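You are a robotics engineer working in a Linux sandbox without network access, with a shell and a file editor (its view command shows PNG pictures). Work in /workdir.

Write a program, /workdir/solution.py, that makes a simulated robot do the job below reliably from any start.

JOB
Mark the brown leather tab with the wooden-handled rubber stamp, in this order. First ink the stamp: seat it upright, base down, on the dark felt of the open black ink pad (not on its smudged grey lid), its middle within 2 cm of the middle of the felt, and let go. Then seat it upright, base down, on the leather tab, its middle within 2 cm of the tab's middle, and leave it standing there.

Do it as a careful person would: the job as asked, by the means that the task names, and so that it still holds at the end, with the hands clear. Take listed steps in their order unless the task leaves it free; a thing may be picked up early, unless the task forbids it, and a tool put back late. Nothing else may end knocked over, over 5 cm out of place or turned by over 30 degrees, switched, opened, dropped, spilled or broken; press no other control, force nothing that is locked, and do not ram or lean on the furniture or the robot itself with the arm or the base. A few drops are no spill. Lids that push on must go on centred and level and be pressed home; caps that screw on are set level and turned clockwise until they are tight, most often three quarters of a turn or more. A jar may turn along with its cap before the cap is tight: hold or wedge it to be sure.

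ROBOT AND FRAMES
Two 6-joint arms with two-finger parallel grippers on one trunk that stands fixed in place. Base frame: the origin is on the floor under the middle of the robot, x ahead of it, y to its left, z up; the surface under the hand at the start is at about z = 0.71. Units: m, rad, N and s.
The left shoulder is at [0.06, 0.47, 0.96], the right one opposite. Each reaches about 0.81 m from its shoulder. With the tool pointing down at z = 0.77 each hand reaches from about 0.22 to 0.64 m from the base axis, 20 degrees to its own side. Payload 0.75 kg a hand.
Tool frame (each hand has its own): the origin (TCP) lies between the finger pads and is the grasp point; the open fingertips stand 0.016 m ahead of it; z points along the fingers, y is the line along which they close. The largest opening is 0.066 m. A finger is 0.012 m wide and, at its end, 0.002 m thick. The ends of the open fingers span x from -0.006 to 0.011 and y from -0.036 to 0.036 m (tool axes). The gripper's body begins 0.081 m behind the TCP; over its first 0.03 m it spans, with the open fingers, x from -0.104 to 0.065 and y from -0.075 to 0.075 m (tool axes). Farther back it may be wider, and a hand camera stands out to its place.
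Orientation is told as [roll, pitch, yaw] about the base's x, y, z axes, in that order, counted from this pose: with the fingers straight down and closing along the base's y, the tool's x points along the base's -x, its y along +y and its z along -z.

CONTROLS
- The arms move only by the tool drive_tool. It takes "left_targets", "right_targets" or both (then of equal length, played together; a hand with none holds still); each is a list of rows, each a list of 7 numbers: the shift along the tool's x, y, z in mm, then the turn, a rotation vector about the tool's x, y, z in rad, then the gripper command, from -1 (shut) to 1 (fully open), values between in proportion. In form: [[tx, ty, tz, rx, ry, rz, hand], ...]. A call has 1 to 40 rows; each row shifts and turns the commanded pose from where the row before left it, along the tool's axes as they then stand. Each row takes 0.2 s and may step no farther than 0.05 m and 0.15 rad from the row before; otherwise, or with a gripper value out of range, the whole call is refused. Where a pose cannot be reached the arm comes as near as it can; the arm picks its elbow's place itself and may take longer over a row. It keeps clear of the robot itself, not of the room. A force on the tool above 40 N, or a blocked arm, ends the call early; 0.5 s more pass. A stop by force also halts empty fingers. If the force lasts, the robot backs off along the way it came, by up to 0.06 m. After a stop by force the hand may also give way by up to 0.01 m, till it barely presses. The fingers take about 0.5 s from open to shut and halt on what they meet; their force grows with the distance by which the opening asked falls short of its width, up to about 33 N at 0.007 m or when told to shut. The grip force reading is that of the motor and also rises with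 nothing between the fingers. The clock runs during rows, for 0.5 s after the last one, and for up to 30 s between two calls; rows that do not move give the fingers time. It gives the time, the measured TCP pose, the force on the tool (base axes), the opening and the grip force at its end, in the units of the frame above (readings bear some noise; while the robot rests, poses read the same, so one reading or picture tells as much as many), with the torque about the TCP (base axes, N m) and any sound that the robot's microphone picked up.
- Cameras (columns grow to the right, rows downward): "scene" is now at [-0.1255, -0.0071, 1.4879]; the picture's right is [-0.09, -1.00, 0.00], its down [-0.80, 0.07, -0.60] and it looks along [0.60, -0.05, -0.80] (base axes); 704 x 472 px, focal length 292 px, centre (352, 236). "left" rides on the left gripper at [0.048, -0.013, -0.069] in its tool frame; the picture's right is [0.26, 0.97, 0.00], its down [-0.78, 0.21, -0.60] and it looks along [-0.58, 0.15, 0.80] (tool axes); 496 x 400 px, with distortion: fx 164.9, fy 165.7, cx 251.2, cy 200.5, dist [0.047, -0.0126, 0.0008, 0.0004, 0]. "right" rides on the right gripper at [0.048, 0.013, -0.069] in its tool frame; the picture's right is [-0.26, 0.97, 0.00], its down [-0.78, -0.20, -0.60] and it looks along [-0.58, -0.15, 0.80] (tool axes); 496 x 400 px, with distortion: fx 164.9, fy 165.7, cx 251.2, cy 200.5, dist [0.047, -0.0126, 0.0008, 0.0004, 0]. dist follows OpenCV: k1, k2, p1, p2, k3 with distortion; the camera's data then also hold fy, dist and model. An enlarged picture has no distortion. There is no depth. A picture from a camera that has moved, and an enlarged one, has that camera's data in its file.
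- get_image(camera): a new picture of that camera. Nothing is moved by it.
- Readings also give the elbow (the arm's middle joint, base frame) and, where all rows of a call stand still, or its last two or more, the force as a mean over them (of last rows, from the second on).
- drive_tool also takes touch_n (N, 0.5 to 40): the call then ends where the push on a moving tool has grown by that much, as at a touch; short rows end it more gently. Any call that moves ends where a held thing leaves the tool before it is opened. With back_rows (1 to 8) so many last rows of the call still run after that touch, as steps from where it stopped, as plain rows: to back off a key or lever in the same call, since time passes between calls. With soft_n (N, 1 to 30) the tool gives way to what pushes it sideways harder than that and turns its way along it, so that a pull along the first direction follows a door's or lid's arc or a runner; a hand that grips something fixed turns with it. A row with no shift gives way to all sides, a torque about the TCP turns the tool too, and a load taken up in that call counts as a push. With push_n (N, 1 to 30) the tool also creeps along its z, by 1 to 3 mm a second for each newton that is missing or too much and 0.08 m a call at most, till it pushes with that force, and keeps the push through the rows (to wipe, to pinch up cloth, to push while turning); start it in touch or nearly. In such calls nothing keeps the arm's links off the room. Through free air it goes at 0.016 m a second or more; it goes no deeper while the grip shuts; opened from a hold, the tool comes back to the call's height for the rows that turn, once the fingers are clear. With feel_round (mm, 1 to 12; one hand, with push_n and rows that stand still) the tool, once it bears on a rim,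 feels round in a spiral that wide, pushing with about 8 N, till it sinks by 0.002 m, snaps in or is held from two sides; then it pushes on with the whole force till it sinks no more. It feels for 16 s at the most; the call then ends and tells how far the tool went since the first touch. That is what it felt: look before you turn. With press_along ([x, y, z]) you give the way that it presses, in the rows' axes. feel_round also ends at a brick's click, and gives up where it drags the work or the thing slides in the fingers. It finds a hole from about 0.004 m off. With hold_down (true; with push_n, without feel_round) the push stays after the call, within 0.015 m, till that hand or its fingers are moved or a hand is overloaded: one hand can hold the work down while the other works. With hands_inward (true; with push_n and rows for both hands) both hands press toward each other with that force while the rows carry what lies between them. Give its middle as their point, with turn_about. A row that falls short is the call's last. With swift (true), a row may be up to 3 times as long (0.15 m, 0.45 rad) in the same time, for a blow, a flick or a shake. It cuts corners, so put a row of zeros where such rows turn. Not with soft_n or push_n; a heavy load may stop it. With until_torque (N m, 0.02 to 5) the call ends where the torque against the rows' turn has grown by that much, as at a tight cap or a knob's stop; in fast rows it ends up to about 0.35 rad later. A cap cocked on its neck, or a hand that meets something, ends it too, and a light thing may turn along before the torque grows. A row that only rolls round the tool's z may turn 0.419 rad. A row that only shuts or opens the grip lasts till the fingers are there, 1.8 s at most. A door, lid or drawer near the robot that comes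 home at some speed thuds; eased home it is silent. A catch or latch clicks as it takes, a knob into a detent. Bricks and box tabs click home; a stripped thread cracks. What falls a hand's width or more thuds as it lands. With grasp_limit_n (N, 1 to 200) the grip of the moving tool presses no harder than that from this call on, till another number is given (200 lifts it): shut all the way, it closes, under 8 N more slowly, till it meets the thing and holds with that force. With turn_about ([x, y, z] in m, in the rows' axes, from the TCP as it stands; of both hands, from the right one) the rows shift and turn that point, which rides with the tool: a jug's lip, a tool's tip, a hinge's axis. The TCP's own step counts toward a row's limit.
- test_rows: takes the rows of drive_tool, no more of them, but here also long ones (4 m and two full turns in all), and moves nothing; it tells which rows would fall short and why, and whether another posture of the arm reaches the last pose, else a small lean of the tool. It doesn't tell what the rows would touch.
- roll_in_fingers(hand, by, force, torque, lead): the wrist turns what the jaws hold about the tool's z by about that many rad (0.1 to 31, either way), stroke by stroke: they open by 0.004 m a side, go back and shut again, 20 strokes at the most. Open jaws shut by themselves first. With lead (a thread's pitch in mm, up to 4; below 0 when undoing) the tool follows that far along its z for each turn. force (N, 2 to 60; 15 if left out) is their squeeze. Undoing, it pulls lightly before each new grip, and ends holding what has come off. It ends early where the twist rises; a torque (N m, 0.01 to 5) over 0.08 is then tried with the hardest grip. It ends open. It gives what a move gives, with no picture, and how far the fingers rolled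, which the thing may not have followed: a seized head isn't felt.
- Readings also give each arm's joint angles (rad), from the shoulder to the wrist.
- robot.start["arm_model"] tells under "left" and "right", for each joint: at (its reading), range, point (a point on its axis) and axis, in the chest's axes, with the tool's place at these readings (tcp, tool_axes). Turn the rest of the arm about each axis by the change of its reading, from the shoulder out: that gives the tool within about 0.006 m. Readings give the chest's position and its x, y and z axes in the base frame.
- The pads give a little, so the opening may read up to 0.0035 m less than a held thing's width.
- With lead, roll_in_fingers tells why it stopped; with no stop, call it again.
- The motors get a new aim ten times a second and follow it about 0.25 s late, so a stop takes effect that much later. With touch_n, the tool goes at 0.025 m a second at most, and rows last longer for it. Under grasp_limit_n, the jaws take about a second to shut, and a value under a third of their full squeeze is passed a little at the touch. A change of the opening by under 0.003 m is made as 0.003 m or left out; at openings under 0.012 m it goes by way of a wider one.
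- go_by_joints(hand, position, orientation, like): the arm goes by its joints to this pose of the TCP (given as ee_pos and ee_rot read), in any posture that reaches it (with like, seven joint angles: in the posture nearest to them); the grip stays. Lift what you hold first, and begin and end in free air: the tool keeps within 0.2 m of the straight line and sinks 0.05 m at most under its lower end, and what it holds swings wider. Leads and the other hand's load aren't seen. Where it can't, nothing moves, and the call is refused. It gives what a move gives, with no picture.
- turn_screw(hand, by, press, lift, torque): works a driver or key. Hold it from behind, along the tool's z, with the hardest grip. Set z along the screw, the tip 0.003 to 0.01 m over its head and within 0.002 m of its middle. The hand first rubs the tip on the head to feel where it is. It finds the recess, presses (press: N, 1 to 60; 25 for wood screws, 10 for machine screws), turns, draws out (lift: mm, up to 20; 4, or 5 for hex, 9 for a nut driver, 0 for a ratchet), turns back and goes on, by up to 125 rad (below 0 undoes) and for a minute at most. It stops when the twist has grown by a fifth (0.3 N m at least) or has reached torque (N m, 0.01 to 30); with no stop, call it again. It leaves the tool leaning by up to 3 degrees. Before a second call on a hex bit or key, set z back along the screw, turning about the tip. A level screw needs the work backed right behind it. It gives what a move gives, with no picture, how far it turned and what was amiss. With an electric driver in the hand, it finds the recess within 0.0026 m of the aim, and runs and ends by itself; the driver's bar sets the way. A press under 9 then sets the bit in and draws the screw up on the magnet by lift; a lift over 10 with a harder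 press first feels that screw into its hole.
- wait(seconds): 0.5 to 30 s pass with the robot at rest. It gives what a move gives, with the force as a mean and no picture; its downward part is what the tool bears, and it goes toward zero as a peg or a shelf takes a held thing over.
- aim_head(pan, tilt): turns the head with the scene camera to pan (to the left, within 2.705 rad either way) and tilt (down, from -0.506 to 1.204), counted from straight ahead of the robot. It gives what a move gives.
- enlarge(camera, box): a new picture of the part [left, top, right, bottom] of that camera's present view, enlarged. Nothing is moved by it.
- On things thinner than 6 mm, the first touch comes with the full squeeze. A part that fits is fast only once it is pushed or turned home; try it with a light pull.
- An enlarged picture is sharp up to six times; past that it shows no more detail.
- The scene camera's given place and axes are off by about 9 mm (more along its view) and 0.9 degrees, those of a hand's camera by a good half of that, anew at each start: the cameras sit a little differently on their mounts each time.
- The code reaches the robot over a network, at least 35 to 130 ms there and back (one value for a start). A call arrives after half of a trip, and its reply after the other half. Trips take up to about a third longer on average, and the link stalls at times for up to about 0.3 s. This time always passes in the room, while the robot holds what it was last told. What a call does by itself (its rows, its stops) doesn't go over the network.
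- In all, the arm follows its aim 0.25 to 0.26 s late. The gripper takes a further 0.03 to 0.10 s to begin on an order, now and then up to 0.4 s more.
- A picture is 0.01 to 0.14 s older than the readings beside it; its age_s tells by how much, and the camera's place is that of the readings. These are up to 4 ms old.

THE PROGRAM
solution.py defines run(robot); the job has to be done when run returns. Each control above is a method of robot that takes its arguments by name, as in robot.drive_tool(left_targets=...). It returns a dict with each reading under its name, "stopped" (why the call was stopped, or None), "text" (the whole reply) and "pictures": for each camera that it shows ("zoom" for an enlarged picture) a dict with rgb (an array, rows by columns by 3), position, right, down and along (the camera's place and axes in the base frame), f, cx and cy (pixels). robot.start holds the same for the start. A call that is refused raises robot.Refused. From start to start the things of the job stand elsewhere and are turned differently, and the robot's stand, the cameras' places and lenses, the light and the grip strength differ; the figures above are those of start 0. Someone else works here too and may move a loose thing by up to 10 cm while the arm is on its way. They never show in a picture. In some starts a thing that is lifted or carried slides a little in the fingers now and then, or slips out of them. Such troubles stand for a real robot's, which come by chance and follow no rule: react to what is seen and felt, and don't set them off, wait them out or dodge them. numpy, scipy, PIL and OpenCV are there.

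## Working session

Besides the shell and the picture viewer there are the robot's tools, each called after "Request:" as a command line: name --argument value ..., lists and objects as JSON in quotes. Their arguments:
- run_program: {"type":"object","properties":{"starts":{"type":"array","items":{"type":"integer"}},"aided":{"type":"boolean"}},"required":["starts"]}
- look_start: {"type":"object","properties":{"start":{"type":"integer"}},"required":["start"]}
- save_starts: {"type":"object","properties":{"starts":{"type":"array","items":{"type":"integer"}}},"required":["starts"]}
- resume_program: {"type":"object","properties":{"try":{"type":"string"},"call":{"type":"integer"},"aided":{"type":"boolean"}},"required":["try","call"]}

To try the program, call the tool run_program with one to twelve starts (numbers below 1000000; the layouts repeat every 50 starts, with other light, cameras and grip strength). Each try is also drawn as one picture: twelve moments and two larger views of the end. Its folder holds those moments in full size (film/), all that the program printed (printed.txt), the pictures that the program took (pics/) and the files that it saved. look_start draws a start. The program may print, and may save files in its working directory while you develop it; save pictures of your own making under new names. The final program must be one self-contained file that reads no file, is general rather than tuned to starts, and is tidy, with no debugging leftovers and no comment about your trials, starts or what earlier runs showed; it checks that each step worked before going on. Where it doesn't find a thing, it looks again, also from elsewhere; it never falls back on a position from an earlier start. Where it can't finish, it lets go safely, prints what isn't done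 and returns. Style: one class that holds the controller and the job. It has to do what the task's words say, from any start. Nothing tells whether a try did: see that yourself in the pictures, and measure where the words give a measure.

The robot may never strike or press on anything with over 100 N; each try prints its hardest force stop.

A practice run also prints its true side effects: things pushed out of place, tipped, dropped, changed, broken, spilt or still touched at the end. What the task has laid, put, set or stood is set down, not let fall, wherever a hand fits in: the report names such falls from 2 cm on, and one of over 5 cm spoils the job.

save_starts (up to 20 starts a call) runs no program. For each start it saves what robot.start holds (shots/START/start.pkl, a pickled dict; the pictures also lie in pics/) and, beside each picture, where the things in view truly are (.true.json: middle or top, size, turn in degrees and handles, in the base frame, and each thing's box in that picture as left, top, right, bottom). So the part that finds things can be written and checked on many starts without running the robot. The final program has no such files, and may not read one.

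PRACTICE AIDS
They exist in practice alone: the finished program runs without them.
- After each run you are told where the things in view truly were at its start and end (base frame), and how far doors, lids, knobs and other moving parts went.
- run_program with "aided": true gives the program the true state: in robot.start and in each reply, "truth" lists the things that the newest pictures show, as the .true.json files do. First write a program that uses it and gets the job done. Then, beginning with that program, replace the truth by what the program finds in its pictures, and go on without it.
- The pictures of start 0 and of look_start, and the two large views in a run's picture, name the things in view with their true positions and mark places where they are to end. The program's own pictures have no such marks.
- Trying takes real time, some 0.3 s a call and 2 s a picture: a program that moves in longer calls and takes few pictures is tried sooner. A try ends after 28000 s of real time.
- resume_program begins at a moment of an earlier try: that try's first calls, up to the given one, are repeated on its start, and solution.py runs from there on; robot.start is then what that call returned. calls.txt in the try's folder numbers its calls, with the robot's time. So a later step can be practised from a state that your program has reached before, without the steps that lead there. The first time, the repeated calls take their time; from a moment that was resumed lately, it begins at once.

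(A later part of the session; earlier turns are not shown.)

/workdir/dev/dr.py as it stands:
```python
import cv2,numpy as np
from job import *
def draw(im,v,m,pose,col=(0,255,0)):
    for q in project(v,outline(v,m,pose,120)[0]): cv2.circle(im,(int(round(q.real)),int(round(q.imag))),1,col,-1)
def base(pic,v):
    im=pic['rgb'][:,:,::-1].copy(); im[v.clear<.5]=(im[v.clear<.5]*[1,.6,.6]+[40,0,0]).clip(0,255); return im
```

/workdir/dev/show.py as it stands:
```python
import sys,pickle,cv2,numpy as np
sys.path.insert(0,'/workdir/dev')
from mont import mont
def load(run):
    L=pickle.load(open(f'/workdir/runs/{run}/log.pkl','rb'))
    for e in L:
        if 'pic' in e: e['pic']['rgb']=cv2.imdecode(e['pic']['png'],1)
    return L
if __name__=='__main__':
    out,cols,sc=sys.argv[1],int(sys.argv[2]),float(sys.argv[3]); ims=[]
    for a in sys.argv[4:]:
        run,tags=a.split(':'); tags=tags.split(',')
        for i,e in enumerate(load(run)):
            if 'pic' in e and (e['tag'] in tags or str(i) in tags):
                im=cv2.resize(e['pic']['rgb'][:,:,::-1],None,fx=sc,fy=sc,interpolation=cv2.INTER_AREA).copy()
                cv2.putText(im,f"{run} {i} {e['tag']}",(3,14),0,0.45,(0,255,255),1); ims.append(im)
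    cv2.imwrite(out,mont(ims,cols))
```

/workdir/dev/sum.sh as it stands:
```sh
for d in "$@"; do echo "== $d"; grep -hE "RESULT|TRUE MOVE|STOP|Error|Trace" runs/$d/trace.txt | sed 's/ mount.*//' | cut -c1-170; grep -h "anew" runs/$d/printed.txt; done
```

Request:
run_program --starts '[52,61,67,75]' --aided true

```text
start 52: the program ran to its end; ended at 424 s after 257 calls; force stops 0; side effects: none; picture: runs/015_start52/film.png
truly, at the start (base frame, m): rubber stamp middle [0.33, 0.252, 0.749], turned -90.0 degrees; ink pad top [0.326, -0.029, 0.724], turned 34.0 degrees; middle of the leather tab top [0.241, -0.121, 0.713], turned 87.0 degrees; ink pad middle [0.306, 0.001, 0.718], turned 34.0 degrees; leather tab middle [0.241, -0.121, 0.712], turned -3.0 degrees; snap tray middle [0.582, 0.173, 0.734], turned -90.0 degrees; zip bag middle [0.546, -0.041, 0.711], its own corners [[0.508, -0.079, 0.711], [0.566, -0.091, 0.711], [0.584, -0.008, 0.711], [0.525, 0.004, 0.711]], 100% lying open; zip bag middle [0.587, 0.374, 0.742], its own corners [[0.593, 0.436, 0.738], [0.532, 0.404, 0.746], [0.578, 0.314, 0.739], [0.64, 0.349, 0.745]], 100% lying open; zip bag middle [0.564, 0.41, 0.741], its own corners [[0.513, 0.457, 0.749], [0.507, 0.372, 0.732], [0.611, 0.363, 0.747], [0.618, 0.448, 0.739]], 100% lying open; zip bag middle [0.526, 0.473, 0.741], its own corners [[0.582, 0.484, 0.737], [0.532, 0.532, 0.746], [0.47, 0.464, 0.746], [0.524, 0.419, 0.746]], 100% lying open; zip bag middle [0.645, 0.375, 0.741], its own corners [[0.689, 0.413, 0.734], [0.62, 0.428, 0.739], [0.601, 0.34, 0.749], [0.671, 0.327, 0.753]], 100% lying open; zip bag middle [0.552, 0.476, 0.742], its own corners [[0.542, 0.414, 0.743], [0.605, 0.442,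 0.744], [0.563, 0.536, 0.741], [0.501, 0.503, 0.751]], 100% lying open; bag wad middle [0.604, 0.436, 0.726], turned -93.0 degrees; zip bag middle [0.648, 0.417, 0.74], its own corners [[0.584, 0.441, 0.744], [0.598, 0.372, 0.743], [0.707, 0.393, 0.737], [0.692, 0.46, 0.752]], 100% lying open
truly, at the end (base frame, m): rubber stamp middle [0.247, -0.127, 0.752], turned -6.0 degrees; ink pad top [0.326, -0.029, 0.724], turned 34.0 degrees; middle of the leather tab top [0.244, -0.13, 0.713], turned 83.0 degrees; zip bag middle [0.526, 0.473, 0.741], its own corners [[0.582, 0.484, 0.737], [0.532, 0.532, 0.746], [0.47, 0.464, 0.746], [0.524, 0.419, 0.746]], 100% lying open; zip bag middle [0.552, 0.476, 0.742], its own corners [[0.542, 0.414, 0.743], [0.605, 0.442, 0.744], [0.563, 0.536, 0.741], [0.501, 0.503, 0.751]], 100% lying open; zip bag middle [0.564, 0.41, 0.741], its own corners [[0.513, 0.457, 0.749], [0.507, 0.372, 0.732], [0.611, 0.363, 0.747], [0.618, 0.448, 0.739]], 100% lying open; zip bag middle [0.565, 0.525, 0.742], its own corners [[0.59, 0.464, 0.739], [0.63, 0.532, 0.74], [0.542, 0.583, 0.751], [0.505, 0.514, 0.751]], 100% lying open; zip bag middle [0.587, 0.374, 0.742], its own corners [[0.593, 0.436, 0.738], [0.532, 0.404, 0.746], [0.578, 0.314, 0.739], [0.64, 0.349, 0.745]], 100% lying open; zip bag middle [0.557, 0.554, 0.738], its own corners [[0.559, 0.492, 0.736], [0.615, 0.534, 0.738], [0.558, 0.61, 0.725], [0.503, 0.566, 0.724]], 97% lying open; zip bag middle [0.6, 0.495, 0.74], its own corners [[0.603, 0.428, 0.738], [0.665, 0.48, 0.74], [0.599, 0.559, 0.747], [0.539, 0.505, 0.741]], 100% lying open; bag wad middle [0.604, 0.436, 0.726], turned -93.0 degrees; bag wad middle [0.604, 0.514, 0.726], turned -87.0 degrees; zip bag middle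 [0.648, 0.417, 0.74], its own corners [[0.584, 0.441, 0.744], [0.598, 0.372, 0.743], [0.707, 0.393, 0.737], [0.692, 0.46, 0.752]], 100% lying open; zip bag middle [0.622, 0.551, 0.743], its own corners [[0.582, 0.592, 0.748], [0.569, 0.533, 0.743], [0.657, 0.512, 0.743], [0.67, 0.571, 0.738]], 100% lying open; zip bag middle [0.645, 0.375, 0.741], its own corners [[0.689, 0.413, 0.734], [0.62, 0.428, 0.739], [0.601, 0.34, 0.749], [0.671, 0.327, 0.753]], 100% lying open; zip bag middle [0.65, 0.489, 0.741], its own corners [[0.65, 0.552, 0.737], [0.591, 0.513, 0.744], [0.647, 0.43, 0.737], [0.706, 0.47, 0.748]], 100% lying open
Beginning the step anew: the stamp slipped out of the fingers.
The stamp stands on the ink pad.
Beginning the step anew: the stamp slipped out of the fingers.
The stamp stands on the ink pad.
The stamp stands on the leather tab.

start 61: the program ran to its end; ended at 279 s after 173 calls; force stops 0; side effects: none; picture: runs/015_start61/film.png
truly, at the start (base frame, m): rubber stamp middle [0.543, 0.258, 0.749], turned -90.0 degrees; ink pad top [0.458, -0.014, 0.724], turned 30.0 degrees; middle of the leather tab top [0.388, -0.268, 0.713], turned -132.0 degrees; leather tab middle [0.388, -0.268, 0.712], turned 138.0 degrees; ink pad middle [0.44, 0.017, 0.718], turned 30.0 degrees; snap fastener middle [0.628, -0.151, 0.712], turned -55.0 degrees; snap fastener middle [0.639, -0.167, 0.712], turned -53.0 degrees; snap fastener middle [0.649, -0.15, 0.712], turned -85.0 degrees; zip bag middle [0.646, -0.091, 0.711], its own corners [[0.608, -0.129, 0.711], [0.666, -0.141, 0.711], [0.684, -0.058, 0.711], [0.625, -0.045, 0.711]], 100% lying open; snap tray middle [0.682, 0.124, 0.734], turned -90.0 degrees; zip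 bag middle [0.664, 0.36, 0.741], its own corners [[0.613, 0.407, 0.749], [0.607, 0.322, 0.732], [0.711, 0.313, 0.747], [0.717, 0.398, 0.739]], 100% lying open; zip bag middle [0.687, 0.324, 0.742], its own corners [[0.693, 0.386, 0.738], [0.632, 0.354, 0.746], [0.678, 0.265, 0.739], [0.74, 0.299, 0.745]], 100% lying open; zip bag middle [0.626, 0.423, 0.741], its own corners [[0.682, 0.434, 0.737], [0.632, 0.482, 0.746], [0.57, 0.415, 0.746], [0.624, 0.369, 0.746]], 100% lying open; zip bag middle [0.652, 0.426, 0.742], its own corners [[0.642, 0.364, 0.743], [0.705, 0.392, 0.744], [0.663, 0.486, 0.741], [0.601, 0.453, 0.751]], 100% lying open
truly, at the end (base frame, m): rubber stamp middle [0.39, -0.267, 0.752], turned -50.0 degrees; ink pad top [0.458, -0.015, 0.724], turned 30.0 degrees; middle of the leather tab top [0.385, -0.27, 0.713], turned -134.0 degrees; leather tab middle [0.385, -0.27, 0.712], turned 136.0 degrees; zip bag middle [0.626, 0.423, 0.741], its own corners [[0.682, 0.434, 0.737], [0.632, 0.482, 0.746], [0.57, 0.415, 0.746], [0.624, 0.369, 0.746]], 100% lying open; zip bag middle [0.652, 0.426, 0.742], its own corners [[0.642, 0.364, 0.743], [0.705, 0.392, 0.744], [0.663, 0.486, 0.741], [0.601, 0.453, 0.751]], 100% lying open; zip bag middle [0.664, 0.36, 0.741], its own corners [[0.613, 0.407, 0.749], [0.607, 0.322, 0.732], [0.711, 0.313, 0.747], [0.717, 0.398, 0.739]], 100% lying open; zip bag middle [0.657, 0.504, 0.738], its own corners [[0.659, 0.443, 0.736], [0.715, 0.484, 0.738], [0.658, 0.56, 0.725], [0.603, 0.516, 0.724]], 97% lying open; zip bag middle [0.665, 0.475, 0.742], its own corners [[0.69, 0.414, 0.739], [0.73, 0.483, 0.74], [0.642, 0.533, 0.751], [0.605, 0.464, 0.751]], 100% lying open; zip bag middle [0.687, 0.324, 0.742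], its own corners [[0.693, 0.386, 0.738], [0.632, 0.354, 0.746], [0.678, 0.265, 0.739], [0.74, 0.299, 0.745]], 100% lying open; zip bag middle [0.7, 0.445, 0.74], its own corners [[0.703, 0.378, 0.738], [0.765, 0.43, 0.74], [0.699, 0.509, 0.747], [0.639, 0.455, 0.741]], 100% lying open; bag wad middle [0.704, 0.386, 0.726], turned -93.0 degrees; bag wad middle [0.704, 0.464, 0.726], turned -87.0 degrees; zip bag middle [0.721, 0.501, 0.743], its own corners [[0.682, 0.542, 0.748], [0.669, 0.483, 0.743], [0.757, 0.462, 0.743], [0.77, 0.521, 0.738]], 100% lying open
Beginning the step anew: the ink pad is out of reach with this grip.
Beginning the step anew: the stamp slipped out of the fingers.
The stamp stands on the ink pad.
The stamp stands on the leather tab.

start 67: the program ran to its end; ended at 327 s after 214 calls; force stops 0; side effects: none; picture: runs/015_start67/film.png
truly, at the start (base frame, m): rubber stamp middle [0.405, 0.248, 0.749], turned -90.0 degrees; ink pad top [0.307, 0.099, 0.724], turned 126.0 degrees; middle of the leather tab top [0.429, -0.099, 0.713], turned -173.0 degrees; zip bag middle [0.587, 0.374, 0.742], its own corners [[0.593, 0.436, 0.738], [0.532, 0.404, 0.746], [0.578, 0.314, 0.739], [0.64, 0.349, 0.745]], 100% lying open; zip bag middle [0.564, 0.41, 0.741], its own corners [[0.513, 0.457, 0.749], [0.507, 0.372, 0.732], [0.611, 0.363, 0.747], [0.618, 0.448, 0.739]], 100% lying open; snap tray middle [0.582, 0.173, 0.734], turned -90.0 degrees; leather tab middle [0.429, -0.099, 0.712], turned 97.0 degrees; zip bag middle [0.526, 0.473, 0.741], its own corners [[0.582, 0.484, 0.737], [0.532, 0.532, 0.746], [0.47, 0.464, 0.746], [0.524, 0.419, 0.746]], 100% lying open; zip bag middle [0.645, 0.375, 0.741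], its own corners [[0.689, 0.413, 0.734], [0.62, 0.428, 0.739], [0.601, 0.34, 0.749], [0.671, 0.327, 0.753]], 100% lying open; zip bag middle [0.552, 0.476, 0.742], its own corners [[0.542, 0.414, 0.743], [0.605, 0.442, 0.744], [0.563, 0.536, 0.741], [0.501, 0.503, 0.751]], 100% lying open; ink pad middle [0.278, 0.078, 0.718], turned 126.0 degrees; bag wad middle [0.604, 0.436, 0.726], turned -93.0 degrees; zip bag middle [0.648, 0.417, 0.74], its own corners [[0.584, 0.441, 0.744], [0.598, 0.372, 0.743], [0.707, 0.393, 0.737], [0.692, 0.46, 0.752]], 100% lying open; snap fastener middle [0.528, -0.101, 0.712], turned -56.0 degrees; snap fastener middle [0.539, -0.118, 0.712], turned -53.0 degrees; zip bag middle [0.6, 0.495, 0.74], its own corners [[0.603, 0.428, 0.738], [0.665, 0.48, 0.74], [0.599, 0.559, 0.747], [0.539, 0.505, 0.741]], 100% lying open
truly, at the end (base frame, m): rubber stamp middle [0.431, -0.098, 0.752], turned -82.0 degrees; ink pad top [0.307, 0.099, 0.724], turned 126.0 degrees; middle of the leather tab top [0.429, -0.099, 0.713], turned -173.0 degrees; zip bag middle [0.526, 0.473, 0.741], its own corners [[0.582, 0.484, 0.737], [0.532, 0.532, 0.746], [0.47, 0.464, 0.746], [0.524, 0.419, 0.746]], 100% lying open; zip bag middle [0.552, 0.476, 0.742], its own corners [[0.542, 0.414, 0.743], [0.605, 0.442, 0.744], [0.563, 0.536, 0.741], [0.501, 0.503, 0.751]], 100% lying open; zip bag middle [0.564, 0.41, 0.741], its own corners [[0.513, 0.457, 0.749], [0.507, 0.372, 0.732], [0.611, 0.363, 0.747], [0.618, 0.448, 0.739]], 100% lying open; zip bag middle [0.565, 0.525, 0.742], its own corners [[0.59, 0.464, 0.739], [0.63, 0.532, 0.74], [0.542, 0.583, 0.751], [0.505, 0.514, 0.751]], 100% lying open; zip bag middle [0.587, 0.374, 0.742], its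 own corners [[0.593, 0.436, 0.738], [0.532, 0.404, 0.746], [0.578, 0.314, 0.739], [0.64, 0.349, 0.745]], 100% lying open; zip bag middle [0.557, 0.554, 0.738], its own corners [[0.559, 0.492, 0.736], [0.615, 0.534, 0.738], [0.558, 0.61, 0.725], [0.503, 0.566, 0.724]], 97% lying open; zip bag middle [0.6, 0.495, 0.74], its own corners [[0.603, 0.428, 0.738], [0.665, 0.48, 0.74], [0.599, 0.559, 0.747], [0.539, 0.505, 0.741]], 100% lying open; bag wad middle [0.604, 0.436, 0.726], turned -93.0 degrees; bag wad middle [0.604, 0.514, 0.726], turned -87.0 degrees; zip bag middle [0.622, 0.551, 0.743], its own corners [[0.582, 0.592, 0.748], [0.569, 0.533, 0.743], [0.657, 0.512, 0.743], [0.67, 0.571, 0.738]], 100% lying open; zip bag middle [0.648, 0.417, 0.74], its own corners [[0.584, 0.441, 0.744], [0.598, 0.372, 0.743], [0.707, 0.393, 0.737], [0.692, 0.46, 0.752]], 100% lying open; zip bag middle [0.645, 0.375, 0.741], its own corners [[0.689, 0.413, 0.734], [0.62, 0.428, 0.739], [0.601, 0.34, 0.749], [0.671, 0.327, 0.753]], 100% lying open; zip bag middle [0.65, 0.489, 0.741], its own corners [[0.65, 0.552, 0.737], [0.591, 0.513, 0.744], [0.647, 0.43, 0.737], [0.706, 0.47, 0.748]], 100% lying open
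Beginning the step anew: the stamp slipped out of the fingers.
The stamp stands on the ink pad.
Beginning the step anew: the stamp slipped out of the fingers.
The stamp stands on the ink pad.
The stamp stands on the leather tab.

start 75: the program ran to its end; ended at 366 s after 225 calls; force stops 0; side effects: none; picture: runs/015_start75/film.png
truly, at the start (base frame, m): rubber stamp middle [0.486, 0.239, 0.749], turned -90.0 degrees; ink pad top [0.386, -0.004, 0.724], turned 127.0 degrees; middle of the leather tab top [0.35, -0.187, 0.713], turned 117.0 degrees; zip bag middle [0.614, 0.36, 0.741], its own corners [[0.563, 0.407, 0.749], [0.557, 0.322, 0.732], [0.661, 0.313, 0.747], [0.668, 0.397, 0.739]], 100% lying open; zip bag middle [0.637, 0.324, 0.742], its own corners [[0.643, 0.386, 0.738], [0.582, 0.354, 0.746], [0.628, 0.264, 0.739], [0.69, 0.299, 0.745]], 100% lying open; zip bag middle [0.576, 0.423, 0.741], its own corners [[0.632, 0.433, 0.737], [0.582, 0.482, 0.746], [0.52, 0.414, 0.746], [0.574, 0.369, 0.746]], 100% lying open; zip bag middle [0.602, 0.426, 0.742], its own corners [[0.592, 0.364, 0.743], [0.655, 0.392, 0.744], [0.613, 0.485, 0.741], [0.551, 0.453, 0.751]], 100% lying open; zip bag middle [0.694, 0.325, 0.741], its own corners [[0.739, 0.363, 0.734], [0.67, 0.378, 0.739], [0.651, 0.29, 0.749], [0.721, 0.277, 0.753]], 100% lying open; bag wad middle [0.654, 0.386, 0.726], turned -93.0 degrees; leather tab middle [0.35, -0.187, 0.712], turned 27.0 degrees; snap tray middle [0.632, 0.123, 0.734], turned -90.0 degrees; zip bag middle [0.698, 0.367, 0.74], its own corners [[0.634, 0.391, 0.744], [0.648, 0.322, 0.743], [0.757, 0.343, 0.737], [0.742, 0.41, 0.752]], 100% lying open; zip bag middle [0.65, 0.445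, 0.74], its own corners [[0.653, 0.378, 0.738], [0.715, 0.43, 0.74], [0.649, 0.509, 0.747], [0.589, 0.455, 0.741]], 100% lying open; zip bag middle [0.615, 0.475, 0.742], its own corners [[0.64, 0.414, 0.739], [0.68, 0.482, 0.74], [0.592, 0.533, 0.751], [0.555, 0.464, 0.751]], 100% lying open; zip bag middle [0.607, 0.504, 0.738], its own corners [[0.609, 0.442, 0.736], [0.665, 0.484, 0.738], [0.608, 0.56, 0.725], [0.553, 0.516, 0.724]], 97% lying open; plastic basin middle [0.685, 0.424, 0.728], turned -90.0 degrees
truly, at the end (base frame, m): rubber stamp middle [0.353, -0.187, 0.752], turned 28.0 degrees; ink pad top [0.386, -0.004, 0.724], turned 127.0 degrees; middle of the leather tab top [0.35, -0.187, 0.713], turned 117.0 degrees; zip bag middle [0.576, 0.423, 0.741], its own corners [[0.632, 0.433, 0.737], [0.582, 0.482, 0.746], [0.52, 0.414, 0.746], [0.574, 0.369, 0.746]], 100% lying open; zip bag middle [0.602, 0.426, 0.742], its own corners [[0.592, 0.364, 0.743], [0.655, 0.392, 0.744], [0.613, 0.485, 0.741], [0.551, 0.453, 0.751]], 100% lying open; leather tab middle [0.35, -0.187, 0.712], turned 27.0 degrees; zip bag middle [0.614, 0.36, 0.741], its own corners [[0.563, 0.407, 0.749], [0.557, 0.322, 0.732], [0.661, 0.313, 0.747], [0.668, 0.397, 0.739]], 100% lying open; zip bag middle [0.615, 0.475, 0.742], its own corners [[0.64, 0.414, 0.739], [0.68, 0.482, 0.74], [0.592, 0.533, 0.751], [0.555, 0.464, 0.751]], 100% lying open; zip bag middle [0.607, 0.504, 0.738], its own corners [[0.609, 0.442, 0.736], [0.665, 0.484, 0.738], [0.608, 0.56, 0.725], [0.553, 0.516, 0.724]], 97% lying open; zip bag middle [0.637, 0.324, 0.742], its own corners [[0.643, 0.386, 0.738], [0.582, 0.354, 0.746], [0.628, 0.264, 0.739], [0.69, 0.299, 0.745]], 100% lying open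; zip bag middle [0.65, 0.445, 0.74], its own corners [[0.653, 0.378, 0.738], [0.715, 0.43, 0.74], [0.649, 0.509, 0.747], [0.589, 0.455, 0.741]], 100% lying open; bag wad middle [0.654, 0.386, 0.726], turned -93.0 degrees; bag wad middle [0.654, 0.464, 0.726], turned -87.0 degrees; zip bag middle [0.671, 0.501, 0.743], its own corners [[0.632, 0.542, 0.748], [0.619, 0.483, 0.743], [0.707, 0.462, 0.743], [0.72, 0.521, 0.738]], 100% lying open; zip bag middle [0.7, 0.439, 0.741], its own corners [[0.7, 0.502, 0.737], [0.641, 0.463, 0.744], [0.697, 0.38, 0.737], [0.756, 0.42, 0.748]], 100% lying open; zip bag middle [0.698, 0.367, 0.74], its own corners [[0.634, 0.391, 0.744], [0.648, 0.322, 0.743], [0.757, 0.343, 0.737], [0.742, 0.41, 0.752]], 100% lying open
Beginning the step anew: the stamp slipped out of the fingers.
The stamp stands on the ink pad.
Beginning the step anew: the stamp slipped out of the fingers.
The stamp stands on the ink pad.
The stamp stands on the leather tab.
```

```bash
cd /workdir; sh dev/sum.sh $(cd runs; ls -d 015_*); grep -HE "^plan|DROP" runs/015_*/trace.txt | cut -c10-; cut -c1-170 runs/015_start61/trace.txt | head -40
```

```text
== 015_start52
RESULT ink pad True TRUE off [ 3. -2.] yaw 1 tilt 0 seen [2] t 169.2
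  STOP 119 None ['left hand out of reach, approached as far as the arm can: row 5 (row 5: joint 2 at its end (1 is at the shoulder); short by 0.002 m and 0.087 rad)']
  STOP 120 None ['left hand out of reach, approached as far as the arm can: row 2 (row 2: joint 2 at its end (1 is at the shoulder); short by 0.002 m and 0.105 rad)']
  STOP 121 None ['left hand out of reach, approached as far as the arm can: row 2 (row 2: joint 2 at its end (1 is at the shoulder); short by 0.002 m and 0.105 rad)']
  STOP 122 None ['left hand out of reach, approached as far as the arm can: row 2 (row 2: joint 2 at its end (1 is at the shoulder); short by 0.004 m and 0.105 rad)']
  STOP 123 None ['left hand out of reach, approached as far as the arm can: row 2 (row 2: joint 2 at its end (1 is at the shoulder); short by 0.007 m and 0.105 rad)']
TRUE MOVE leather tab [0.24, -0.122, 0.711] [0.244, -0.131, 0.711] -3.0 -7.0
RESULT ink pad True TRUE off [5. 3.] yaw -1 tilt 0 seen [5] t 359.5
RESULT leather tab True TRUE off [3. 3.] yaw 1 tilt 0 seen [['ink pad', 'stamp']] t 422.9
Beginning the step anew: the stamp slipped out of the fingers.
Beginning the step anew: the stamp slipped out of the fingers.
== 015_start61
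  STOP 28 None ["left hand out of reach, approached as far as the arm can: row 5 (row 5: the arm can't take that pose from this posture; short by 0.002 m and 0.087 rad)"]
  STOP 29 None ["left hand out of reach, approached as far as the arm can: row 2 (row 2: the arm can't take that pose from this posture; short by 0.001 m and 0.105 rad)"]
  STOP 30 None ["left hand out of reach, approached as far as the arm can: row 2 (row 2: the arm can't take that pose from this posture; short by 0.003 m and 0.105 rad)"]
  STOP 31 None ["left hand out of reach, approached as far as the arm can: row 2 (row 2: the arm can't take that pose from this posture; short by 0.002 m and 0.105 rad)"]
  STOP 32 None ["left hand out of reach, approached as far as the arm can: row 2 (row 2: the arm can't take that pose from this posture; short by 0.002 m and 0.105 rad)"]
RESULT ink pad True TRUE off [-2. -3.] yaw 0 tilt 0 seen [8] t 201.5
RESULT leather tab True TRUE off [5. 3.] yaw -6 tilt 0 seen [['ink pad', 'stamp']] t 278.8
Beginning the step anew: the ink pad is out of reach with this grip.
Beginning the step anew: the stamp slipped out of the fingers.
== 015_start67
RESULT ink pad True TRUE off [5. 0.] yaw 0 tilt 0 seen [1] t 104.4
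  STOP 91 None ['right hand out of reach, approached as far as the arm can: row 6 (row 6: joint 2 at its end (1 is at the shoulder); short by 0.001 m and 0.087 rad)']
  STOP 92 None ['right hand out of reach, approached as far as the arm can: row 2 (row 2: joint 2 at its end (1 is at the shoulder); short by 0.001 m and 0.105 rad)']
  STOP 93 None ['right hand out of reach, approached as far as the arm can: row 2 (row 2: joint 2 at its end (1 is at the shoulder); short by 0.002 m and 0.105 rad)']
  STOP 94 None ['right hand out of reach, approached as far as the arm can: row 2 (row 2: joint 2 at its end (1 is at the shoulder); short by 0.005 m and 0.087 rad)']
  STOP 95 None ['right hand out of reach, approached as far as the arm can: row 2 (row 2: joint 2 at its end (1 is at the shoulder); short by 0.011 m and 0.087 rad)']
RESULT ink pad True TRUE off [5. 5.] yaw 1 tilt 0 seen [3] t 271.0
RESULT leather tab True TRUE off [2. 1.] yaw 1 tilt 0 seen [['ink pad', 'stamp']] t 326.6
Beginning the step anew: the stamp slipped out of the fingers.
Beginning the step anew: the stamp slipped out of the fingers.
== 015_start75
RESULT ink pad True TRUE off [3. 2.] yaw 1 tilt 0 seen [2] t 121.7
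  STOP 97 None ['right hand out of reach, approached as far as the arm can: row 6 (row 6: joint 2 at its end (1 is at the shoulder); short by 0.003 m and 0.122 rad)']
  STOP 98 None ['right hand out of reach, approached as far as the arm can: row 2 (row 2: joint 2 at its end (1 is at the shoulder); short by 0.001 m and 0.122 rad)']
  STOP 99 None ['right hand out of reach, approached as far as the arm can: row 2 (row 2: joint 2 at its end (1 is at the shoulder); short by 0.002 m and 0.122 rad)']
  STOP 100 None ['right hand out of reach, approached as far as the arm can: row 2 (row 2: joint 2 at its end (1 is at the shoulder); short by 0.007 m and 0.122 rad)']
  STOP 101 None ['right hand out of reach, approached as far as the arm can: row 2 (row 2: joint 2 at its end (1 is at the shoulder); short by 0.009 m and 0.105 rad)']
RESULT ink pad True TRUE off [4. 0.] yaw 0 tilt 0 seen [1] t 308.7
RESULT leather tab True TRUE off [3. 0.] yaw 1 tilt 0 seen [['ink pad', 'stamp']] t 365.1
Beginning the step anew: the stamp slipped out of the fingers.
Beginning the step anew: the stamp slipped out of the fingers.
start52/trace.txt:plan left -15 0 2.0 direct True 0.6s t 7.7
start52/trace.txt:plan left -15 0 -2.0 direct True 0.7s t 28.6
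start52/trace.txt:DROP at [0.328 0.171 0.81 ]
start52/trace.txt:plan left 15 0 4.5 direct False 0.5s t 54.5
start52/trace.txt:plan left 15 0 -1.4 direct False 0.2s t 75.6
start52/trace.txt:plan left -45 8 0.9 direct True 0.7s t 112.0
start52/trace.txt:plan left -45 8 -4.9 direct True 0.6s t 134.4
start52/trace.txt:plan left -90 32 10.6 direct True 0.2s t 169.2
start52/trace.txt:plan left -90 32 6.0 direct True 0.2s t 190.4
start52/trace.txt:DROP at [ 0.287 -0.081  0.812]
start52/trace.txt:plan right 120 0 2.4 direct False 0.3s t 256.2
start52/trace.txt:plan right 120 0 -3.8 direct False 0.3s t 262.7
start52/trace.txt:plan right 30 0 0.2 direct True 0.5s t 303.9
start52/trace.txt:plan right 30 0 -5.8 direct True 0.6s t 325.2
start52/trace.txt:plan right 15 24 10.7 direct True 0.2s t 359.5
start52/trace.txt:plan right 15 24 4.2 direct True 0.2s t 382.8
start61/trace.txt:plan left 15 24 8.9 direct True 1.1s t 7.0
start61/trace.txt:plan left -15 16 3.0 direct True 0.6s t 27.9
start61/trace.txt:plan left -15 16 1.0 direct True 0.6s t 30.8
start61/trace.txt:DROP at [0.483 0.078 0.809]
start61/trace.txt:plan left -75 0 1.9 direct False 0.2s t 63.2
start61/trace.txt:plan left -75 0 -3.9 direct False 0.2s t 85.2
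start61/trace.txt:plan left -45 16 6.1 direct True 0.5s t 145.7
start61/trace.txt:plan left -45 16 -2.8 direct True 0.7s t 166.9
start61/trace.txt:plan right 45 16 4.4 direct True 0.5s t 201.5
start61/trace.txt:plan right 45 16 -2.2 direct True 0.7s t 222.3
start61/trace.txt:plan right 45 16 -2.2 direct True 0.6s t 224.7
start61/trace.txt:DROP at [ 0.445 -0.087  0.813]
start67/trace.txt:plan left -60 0 0.8 direct True 1.5s t 6.0
start67/trace.txt:plan left -60 0 -5.2 direct True 0.7s t 26.6
start67/trace.txt:DROP at [0.369 0.19  0.807]
start67/trace.txt:plan left -90 0 1.4 direct True 1.0s t 54.2
start67/trace.txt:plan left -90 0 -4.5 direct True 0.7s t 75.2
start67/trace.txt:plan right 60 24 4.3 direct True 0.8s t 104.4
start67/trace.txt:plan right 60 24 -1.9 direct True 0.8s t 128.5
start67/trace.txt:DROP at [0.35  0.037 0.81 ]
start67/trace.txt:plan right 60 0 2.1 direct False 0.2s t 161.1
start67/trace.txt:plan right 60 0 -4.3 direct False 0.3s t 182.3
start67/trace.txt:plan left -60 8 1.2 direct True 0.2s t 218.0
start67/trace.txt:plan left -60 8 -3.7 direct True 0.2s t 242.1
start67/trace.txt:plan right 60 24 4.3 direct True 0.8s t 271.0
start67/trace.txt:plan right 60 24 -1.7 direct True 0.8s t 294.3
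start75/trace.txt:plan left -60 8 2.3 direct True 1.0s t 6.8
start75/trace.txt:plan left -60 8 -4.1 direct True 0.8s t 28.7
start75/trace.txt:DROP at [0.444 0.143 0.81 ]
start75/trace.txt:plan left -90 8 2.1 direct True 0.8s t 62.9
start75/trace.txt:plan left -90 8 -4.2 direct True 0.8s t 84.4
start75/trace.txt:plan right 15 8 2.8 direct True 0.2s t 121.7
start75/trace.txt:plan right 15 8 -3.7 direct True 0.3s t 144.9
start75/trace.txt:DROP at [ 0.384 -0.047  0.812]
start75/trace.txt:plan right 45 0 0.6 direct False 0.2s t 207.9
start75/trace.txt:plan right 45 0 -4.7 direct False 0.2s t 213.1
start75/trace.txt:plan right 45 8 1.0 direct True 0.5s t 252.8
start75/trace.txt:plan right 45 8 -5.5 direct True 0.6s t 275.1
start75/trace.txt:plan right 15 8 2.6 direct True 0.2s t 308.7
start75/trace.txt:plan right 15 8 -3.7 direct True 0.3s t 330.3
    pic 0 ink pad 60 0.90 v1.0 [472.   0. 709.] err [14. 14. -1.] yaw -0 lean 0/None 3.0s
    pic 1 ink pad 60 0.90 v0.9 [472.   0. 709.] err [14. 14. -1.] yaw -0 lean 0/None 3.4s
    pic 0 stamp 75 0.75 v1.0 [558. 274. 770.] err [15. 16. -1.] yaw -1 lean 0/0 11.7s
    pic 1 leather tab 15 0.95 v1.0 [ 398. -251.  709.] err [10. 17. -0.] yaw -0 lean 0/0 1.1s
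plan left 15 24 8.9 direct True 1.1s t 7.0
  move hover l 2 calls, off [1.5 0.4 3.6] call 10
    pic 2 stamp 9 0.69 v1.0 [538. 269. 767.] err [-5. 11. -4.] yaw 4 lean 4/0 0.2s
plan left -15 16 3.0 direct True 0.6s t 27.9
  move hover l 1 calls, off [ 0.2 -0.8 -4.6] call 12
    pic 3 stamp 9 0.66 v1.0 [540. 265. 770.] err [-3.  7. -1.] yaw 3 lean 4/0 0.2s
plan left -15 16 1.0 direct True 0.6s t 30.8
  move home_in l 1 calls, off [-0.3 -0.1  2.8] call 14
    pic 4 stamp 9 0.63 v1.0 [541. 266. 770.] err [-2.  8. -1.] yaw 3 lean 4/0 0.1s
  move home_in l 1 calls, off [-1.   0.5  0.4] call 16
    pic 5 stamp 9 0.64 v1.0 [543. 267. 770.] err [-0.  9. -1.] yaw 3 lean 3/0 0.2s
  move home_in l 1 calls, off [ 0.4 -1.  -0.8] call 18
    pic 6 stamp 9 0.62 v1.0 [544. 268. 770.] err [ 1. 10. -1.] yaw 3 lean 4/0 0.2s
  move lift l 3 calls, off [0.  0.4 0.1] call 23
    pic 7 held 0.67 v0.8 [  0.    0.  -10.7] open 0.0247 32.8 foot 0.748 0.75 err [ 3.  9. -1.] yaw 3 lean 4/0 Fz -8.4
  move bring_over l 3 calls, off [ 0.2 -1.4 -0.4] call 27
  STOP 28 None ["left hand out of reach, approached as far as the arm can: row 5 (row 5: the arm can't take that pose from this posture; short by 0.002 m and 0.087 rad)"]
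  AIM off 0.366 step 28
  STOP 29 None ["left hand out of reach, approached as far as the arm can: row 2 (row 2: the arm can't take that pose from this posture; short by 0.001 m and 0.105 rad)"]
  AIM off 0.328 step 29
  STOP 30 None ["left hand out of reach, approached as far as the arm can: row 2 (row 2: the arm can't take that pose from this posture; short by 0.003 m and 0.105 rad)"]
  AIM off 0.289 step 30
  STOP 31 None ["left hand out of reach, approached as far as the arm can: row 2 (row 2: the arm can't take that pose from this posture; short by 0.002 m and 0.105 rad)"]
  AIM off 0.286 step 31
  STOP 32 None ["left hand out of reach, approached as far as the arm can: row 2 (row 2: the arm can't take that pose from this posture; short by 0.002 m and 0.105 rad)"]
  AIM off 0.301 step 32
  move bring_over l 5 calls, off [-6.9 -0.2 -3.9] call 32
DROP at [0.483 0.078 0.809]
    pic 8 held 0.18 v0.8 [  0.    0.  -10.7] open 0.0 26.0 foot 0.730 0.704 err [  5. -70.  67.] yaw 32 lean 24/95 Fz 2.5
    pic 9 held 0.19 v0.8 [  0.    0.  -10.7] open 0.0 26.0 foot 0.730 0.704 err [  5. -70.  67.] yaw 32 lean 24/95 Fz 2.5
    pic 10 ink pad 60 0.86 v1.0 [472.  -1. 709.] err [14. 14. -1.] yaw -0 lean 0/None 5.8s
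    pic 11 ink pad 60 0.90 v0.9 [472.  -1. 709.] err [14. 14. -1.] yaw -0 lean 0/None 3.7s
    pic 10 stamp 75 0.56 v1.0 [483. 167. 723.] err [15. 16. -2.] yaw 3 lean 90/95 6.7s
    pic 11 leather tab 15 0.96 v1.0 [ 398. -251.  709.] err [10. 17. -0.] yaw -0 lean 0/0 0.5s
plan left -75 0 1.9 direct False 0.2s t 63.2
  move hover l 3 calls, off [ 1.9  1.  -0.5] call 47
```

```bash
cd /workdir && cut -c1-170 runs/015_start61/trace.txt | sed -n '41,200p'
```

```text
    pic 12 stamp 9 0.56 v1.0 [464. 154. 734.] err [-4.  3.  9.] yaw 4 lean 91/95 0.2s
plan left -75 0 -3.9 direct False 0.2s t 85.2
  move home_in l 1 calls, off [ 0.3 -2.5  1.1] call 49
    pic 13 stamp 9 0.51 v1.0 [464. 156. 733.] err [-4.  5.  8.] yaw 5 lean 88/95 0.2s
    pic 13 stamp 93 0.51 v1.0 [464. 156. 732.] err [-4.  5.  7.] yaw 5 lean 90/95 3.5s
  move home_in l 1 calls, off [0.4 0.4 0.9] call 51
    pic 14 stamp 9 0.50 v1.0 [466. 158. 731.] err [-2.  7.  6.] yaw 5 lean 90/95 0.2s
    pic 14 stamp 93 0.50 v1.0 [466. 158. 731.] err [-2.  7.  6.] yaw 5 lean 90/95 3.6s
  AIM off 0.052 step 56
  move home_in l 5 calls, off [-0.2 -0.9 -1.3] call 57
    pic 15 stamp 9 0.50 v1.0 [468. 159. 730.] err [0. 8. 5.] yaw 4 lean 93/95 0.1s
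    pic 15 stamp 93 0.50 v1.0 [468. 158. 730.] err [0. 7. 5.] yaw 4 lean 93/95 2.7s
  move home_in l 4 calls, off [ 1.4 -1.   0.6] call 62
    pic 16 stamp 9 0.51 v1.0 [468. 158. 730.] err [0. 7. 5.] yaw 4 lean 93/95 0.1s
    pic 16 stamp 93 0.51 v1.0 [468. 158. 729.] err [0. 7. 4.] yaw 4 lean 94/95 3.1s
  AIM off 0.055 step 66
  AIM off 0.055 step 67
  AIM off 0.054 step 68
  move lift l 4 calls, off [ 0.4  0.5 -0.4] call 68
  AIM off 0.052 set_grip 69
    pic 17 held 0.48 v0.5 [-2.   0.1  5.6] open 0.0292 30.0 foot 0.748 0.754 err [-0.  7.  3.] yaw 2 lean 29/48 Fz -6.9
  move stand_at l 2 calls, off [ 1.4 -0.9 -0. ] call 72
  move set_down l 1 calls, off [-1.3  0.4 -0.1] call 73
    pic 18 held 0.70 v0.5 [-2.1  0.6  5.6] open 0.0292 29.6 foot 0.716 0.709 err [-1.  5.  7.] yaw 2 lean 20/21 Fz 8.9
    pic 19 held 0.57 v0.5 [-2.1  0.6  5.6] open 0.0292 30.2 foot 0.716 0.709 err [-1.  4.  7.] yaw 2 lean 20/21 Fz 10.6
  move set_down l 1 calls, off [-2.7  2.2 -1.9] call 81
  AIM off 0.056 step 82
    pic 20 ink pad 60 0.90 v1.0 [472.  -1. 709.] err [14. 14. -1.] yaw -0 lean 0/None 2.2s
    pic 21 ink pad 60 0.91 v0.9 [472.  -1. 709.] err [14. 14. -1.] yaw -0 lean 0/None 1.8s
    pic 20 stamp 75 0.66 v1.0 [400. 132. 772.] err [11. 15.  1.] yaw -1 lean 0/0 6.3s
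    pic 21 leather tab 15 0.96 v1.0 [ 397. -251.  709.] err [ 9. 17.  0.] yaw -0 lean 0/0 0.5s
plan left -45 16 6.1 direct True 0.5s t 145.7
  move hover l 2 calls, off [2.4 4.4 1.3] call 89
    pic 22 stamp 9 0.72 v1.0 [389. 126. 773.] err [0. 9. 2.] yaw 3 lean 4/0 0.2s
plan left -45 16 -2.8 direct True 0.7s t 166.9
  move home_in l 1 calls, off [ 2.5 -2.   0.7] call 91
    pic 23 stamp 9 0.71 v1.0 [390. 128. 772.] err [ 1. 11.  1.] yaw 3 lean 3/0 0.1s
  move home_in l 1 calls, off [ 0.  -0.3  1.1] call 93
    pic 24 stamp 9 0.65 v1.0 [392. 129. 772.] err [ 3. 12.  1.] yaw 4 lean 3/0 0.2s
  move home_in l 1 calls, off [ 0.2  0.4 -0.5] call 95
    pic 25 stamp 9 0.66 v1.0 [394. 128. 771.] err [ 5. 11.  0.] yaw 4 lean 3/0 0.2s
  AIM off 0.054 step 99
  move lift l 3 calls, off [ 0.3 -0.6  1.8] call 100
    pic 26 held 0.67 v0.8 [-0.8  0.  -9.6] open 0.0254 33.0 foot 0.750 0.751 err [ 4. 10.  0.] yaw 3 lean 3/0 Fz -6.8
  move bring_over l 2 calls, off [ 0.1 -0.1 -0.8] call 103
    pic 27 held 0.65 v0.8 [-0.8  0.  -9.6] open 0.0254 32.7 foot 0.746 0.744 err [4. 9. 2.] yaw 3 lean 0/3 Fz 1.8
    pic 27 ink pad 9 0.74 v0.7 [459.  -7. 713.] err [1. 8. 3.] yaw 3 lean 2/None 0.1s
  move bring_over l 2 calls, off [-0.7 -1.2 -0.6] call 106
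    pic 28 held 0.67 v0.8 [-0.8  0.  -9.6] open 0.0254 32.9 foot 0.742 0.74 err [3. 8. 2.] yaw 1 lean 2/2 Fz 2.5
  move set_down l 2 calls, off [ 1.1 -1.4  2.4] call 109
    pic 29 held 0.71 v0.8 [-0.8  0.  -9.6] open 0.0254 33.1 foot 0.726 0.724 err [5. 9. 2.] yaw 2 lean 2/2 Fz 7.9
  move set_down l 1 calls, off [ 2.4 -1.1 -1.5] call 115
    pic 30 stamp 9 0.72 v1.0 [456.  -8. 788.] err [ 0. 10.  3.] yaw 2 lean 5/0 0.2s
  AIM off 0.055 step 117
    pic 31 ink pad 60 0.82 v1.0 [472.  -1. 709.] err [14. 14. -1.] yaw -0 lean 0/None 1.9s
    pic 32 ink pad 60 0.80 v0.9 [472.  -1. 710.] err [14. 14. -0.] yaw -0 lean 0/None 1.5s
    pic 31 stamp 75 0.75 v1.0 [465.  -3. 787.] err [ 9. 15.  2.] yaw -1 lean 0/0 5.8s
    pic 32 stamp 75 0.76 v1.0 [464.  -3. 788.] err [ 8. 15.  3.] yaw -0 lean 0/0 4.4s
    pic 32 leather tab 15 0.95 v1.0 [ 397. -251.  709.] err [ 9. 17. -0.] yaw -0 lean 0/0 0.4s
RESULT ink pad True TRUE off [-2. -3.] yaw 0 tilt 0 seen [8] t 201.5 mount {'l': (array([ 2.8,  5.6, -1. ]), 0.83), 'r': (array([0., 0., 0.]), 0.0)}
plan right 45 16 4.4 direct True 0.5s t 201.5
  move hover r 3 calls, off [ 0.2  1.4 -1.5] call 126
    pic 33 stamp 9 0.58 v1.0 [455. -27. 786.] err [-1. -9.  1.] yaw -1 lean 2/0 0.2s
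plan right 45 16 -2.2 direct True 0.7s t 222.3
  move hover r 1 calls, off [ 2.4  2.8 -1.8] call 128
    pic 34 stamp 9 0.64 v1.0 [455. -27. 784.] err [-1. -9. -1.] yaw -1 lean 2/0 0.2s
plan right 45 16 -2.2 direct True 0.6s t 224.7
  move home_in r 3 calls, off [-1.6 -0.5 -1.8] call 132
    pic 35 stamp 9 0.63 v1.0 [458. -26. 782.] err [ 2. -8. -3.] yaw -1 lean 3/0 0.3s
  move home_in r 1 calls, off [ 0.8  0.1 -0.5] call 134
    pic 36 stamp 9 0.67 v1.0 [459. -25. 784.] err [ 3. -7. -1.] yaw -1 lean 3/0 0.2s
  move home_in r 1 calls, off [ 1.5 -0.9  0.2] call 136
    pic 37 stamp 9 0.66 v1.0 [460. -24. 784.] err [ 4. -6. -1.] yaw -1 lean 4/0 0.2s
  move lift r 2 calls, off [ 0.4 -0.3  1. ] call 140
    pic 38 held 0.68 v0.8 [ 0.5  0.  -9.8] open 0.0247 33.1 foot 0.749 0.751 err [ 6. -6. -1.] yaw -1 lean 3/1 Fz -5.1
  move bring_over r 2 calls, off [ 1.3 -0.7  2. ] call 143
  move bring_over r 3 calls, off [ 2.1 -0.1 -6.3] call 146
DROP at [ 0.445 -0.087  0.813]
    pic 39 held 0.19 v0.8 [ 0.5  0.  -9.8] open 0.027 33.4 foot 0.734 0.725 err [15. -2. 15.] yaw 9 lean 43/42 Fz -0.9
  move bring_over r 4 calls, off [1.  1.3 1.2] call 153
    pic 40 held 0.54 v0.9 [ 5.7 -0.   6. ] open 0.027 33.5 foot 0.732 0.733 err [-7.  4. -3.] yaw -1 lean 3/5 Fz -5.9
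    pic 40 leather tab 9 0.81 v1.0 [ 387. -270.  712.] err [-1. -2.  3.] yaw -2 lean 2/0 0.2s
  move bring_over r 2 calls, off [ 0.  -0.3  0.5] call 156
    pic 41 held 0.52 v0.9 [ 5.7 -0.   6. ] open 0.027 32.9 foot 0.742 0.741 err [-7.  2. -2.] yaw -0 lean 2/10 Fz 1.7
  move set_down r 1 calls, off [-0.8  0.3 -0.3] call 158
    pic 42 held 0.59 v0.9 [ 5.7 -0.   6. ] open 0.027 33.0 foot 0.713 0.713 err [-7.  2. -3.] yaw -0 lean 2/9 Fz 9.0
  move set_down r 1 calls, off [ 1.7 -0.9 -2.7] call 164
    pic 43 stamp 9 0.53 v1.0 [ 389. -268.  776.] err [-1. -1.  2.] yaw -0 lean 1/0 0.2s
    pic 43 stamp 93 0.52 v1.0 [ 388. -268.  775.] err [-2. -1.  1.] yaw -0 lean 1/0 2.0s
    pic 44 ink pad 60 0.91 v1.0 [472.  -1. 709.] err [14. 14. -1.] yaw -0 lean 0/None 2.8s
    pic 45 ink pad 60 0.90 v0.9 [472.  -1. 709.] err [14. 14. -1.] yaw -0 lean 0/None 1.8s
    pic 45 stamp 75 0.72 v1.0 [ 400. -251.  772.] err [10. 16. -2.] yaw -0 lean 0/0 5.2s
    pic 45 leather tab 15 0.50 v0.7 [ 268. -185.  710.] err [-117.   85.    1.] yaw 44 lean 0/0 0.5s
RESULT leather tab True TRUE off [5. 3.] yaw -6 tilt 0 seen [['ink pad', 'stamp']] t 278.8 mount {'l': (array([ 2.8,  5.6, -1. ]), 0.83), 'r': (array([-0.7, -1.9,  6.4]),
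```

```bash
cd /workdir && cat > dev/scores.py <<'EOF'
import re,glob,numpy as np,collections
D=collections.defaultdict(list)
for f in sorted(glob.glob('runs/01[0-9]_*/trace.txt')+glob.glob('runs/00[78]_*/trace.txt')):
    best={}
    for l in open(f):
        m=re.match(r'\s+pic (\d+) (ink pad|stamp|leather tab) (60|75|15) ([\d.]+) v([\d.]+) \[(.*?)\] err \[(.*?)\]',l)
        if m:
            e=np.array(m[7].split(),float); ok=np.hypot(*e[:2])<45
            D[m[2],bool(ok)].append((float(m[4]),f.split('/')[1],int(m[1]),m[6],m[5]))
for k,v in sorted(D.items()):
    v.sort(reverse=not k[1]); print(k,len(v)); 
    for x in v[:12]: print('   ',x)
EOF
python3 dev/scores.py; python3 dev/view.py 2 1.2 015_start61:45,42
```

```text
('ink pad', False) 37
    (0.71, '007_start0', 13, ' 268. -113.  708.', '0.8')
    (0.68, '013_start69', 37, '459.  12. 709.', '1.0')
    (0.68, '013_start69', 28, '460.  12. 708.', '1.0')
    (0.68, '013_start69', 9, '459.  12. 709.', '1.0')
    (0.67, '013_start69', 17, '459.  12. 709.', '1.0')
    (0.67, '013_start69', 1, '459.  12. 709.', '1.0')
    (0.66, '013_start69', 48, '459.  12. 709.', '1.0')
    (0.64, '013_start69', 36, '459.  12. 709.', '1.0')
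    (0.64, '013_start69', 16, '459.  12. 709.', '1.0')
    (0.64, '013_start69', 8, '459.  12. 709.', '1.0')
    (0.64, '011_start28', 11, '438. 110. 717.', '1.0')
    (0.63, '014_start74', 12, '310. -47. 715.', '1.0')
('ink pad', True) 258
    (0.44, '012_start73', 9, '318. -99. 709.', '0.6')
    (0.54, '011_start28', 0, '506.  89. 724.', '1.0')
    (0.55, '011_start28', 22, '506.  90. 724.', '1.0')
    (0.57, '012_start77', 39, '325.  32. 711.', '0.5')
    (0.58, '011_start29', 0, '247. -79. 711.', '0.4')
    (0.58, '011_start29', 5, '247. -79. 711.', '0.4')
    (0.58, '011_start29', 28, '247. -79. 711.', '0.4')
    (0.58, '011_start29', 38, '247. -79. 711.', '0.4')
    (0.59, '011_start29', 12, '247. -79. 711.', '0.4')
    (0.59, '011_start29', 22, '247. -79. 711.', '0.4')
    (0.6, '014_start74', 1, '380. -59. 719.', '1.0')
    (0.61, '012_start73', 10, ' 316. -101.  711.', '1.0')
('leather tab', False) 23
    (0.53, '007_start0', 24, '479.  70. 709.', '0.9')
    (0.5, '015_start61', 45, ' 268. -185.  710.', '0.7')
    (0.45, '013_start66', 80, ' 328. -169.  711.', '1.0')
    (0.45, '007_start0', 24, '489. 157. 711.', '1.0')
    (0.44, '014_start65', 0, '262. 374. 711.', '0.7')
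    (0.43, '010_start5', 40, ' 353. -196.  711.', '1.0')
    (0.42, '014_start65', 22, '262. 374. 710.', '0.7')
    (0.42, '007_start0', 1, '489. 134. 711.', '1.0')
    (0.41, '014_start65', 11, '262. 374. 710.', '0.7')
    (0.41, '008_start6', 21, ' 259. -391.  710.', '0.6')
    (0.41, '007_start0', 13, '489. 131. 711.', '1.0')
    (0.4, '012_start55', 36, ' 329. -196.  711.', '1.0')
('leather tab', True) 145
    (0.4, '012_start73', 44, '458. -11. 710.', '0.4')
    (0.49, '014_start65', 23, ' 453. -242.  711.', '0.5')
    (0.51, '015_start75', 59, ' 355. -181.  711.', '0.5')
    (0.52, '013_start105', 39, ' 514. -224.  710.', '0.5')
    (0.54, '011_start16', 22, ' 413. -232.  710.', '0.5')
    (0.54, '014_start62', 25, ' 380. -206.  711.', '0.5')
    (0.54, '014_start66', 32, ' 421. -231.  710.', '0.5')
    (0.54, '014_start74', 23, ' 528. -179.  710.', '0.5')
    (0.6, '008_start8', 40, ' 391. -264.  707.', '1.0')
    (0.6, '008_start8', 59, ' 391. -264.  707.', '1.0')
    (0.61, '008_start8', 1, ' 391. -264.  707.', '1.0')
    (0.61, '008_start8', 20, ' 391. -264.  707.', '1.0')
('stamp', False) 3
    (0.36, '010_start5', 1, ' 303. -190.  727.', '1.0')
    (0.36, '008_start6', 1, ' 653. -375.  772.', '0.8')
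    (0.35, '010_start5', 9, ' 303. -190.  727.', '1.0')
('stamp', True) 206
    (0.36, '010_start10', 11, '238.  11. 740.', '0.7')
    (0.36, '010_start10', 12, '238.  10. 740.', '0.7')
    (0.4, '015_start75', 27, '393. -24. 728.', '1.0')
    (0.41, '010_start10', 13, '231.  13. 786.', '0.3')
    (0.43, '015_start52', 36, ' 290. -141.  730.', '0.9')
    (0.45, '012_start73', 9, '338.  -1. 773.', '1.0')
    (0.45, '012_start73', 10, '338.  -1. 773.', '1.0')
    (0.51, '010_start10', 14, '240.   9. 783.', '0.4')
    (0.53, '011_start14', 0, '398. 136. 769.', '1.0')
    (0.54, '015_start75', 29, '388. -31. 732.', '1.0')
    (0.56, '011_start28', 11, '511.  90. 791.', '1.0')
    (0.56, '011_start28', 23, ' 426. -162.  776.', '1.0')
```

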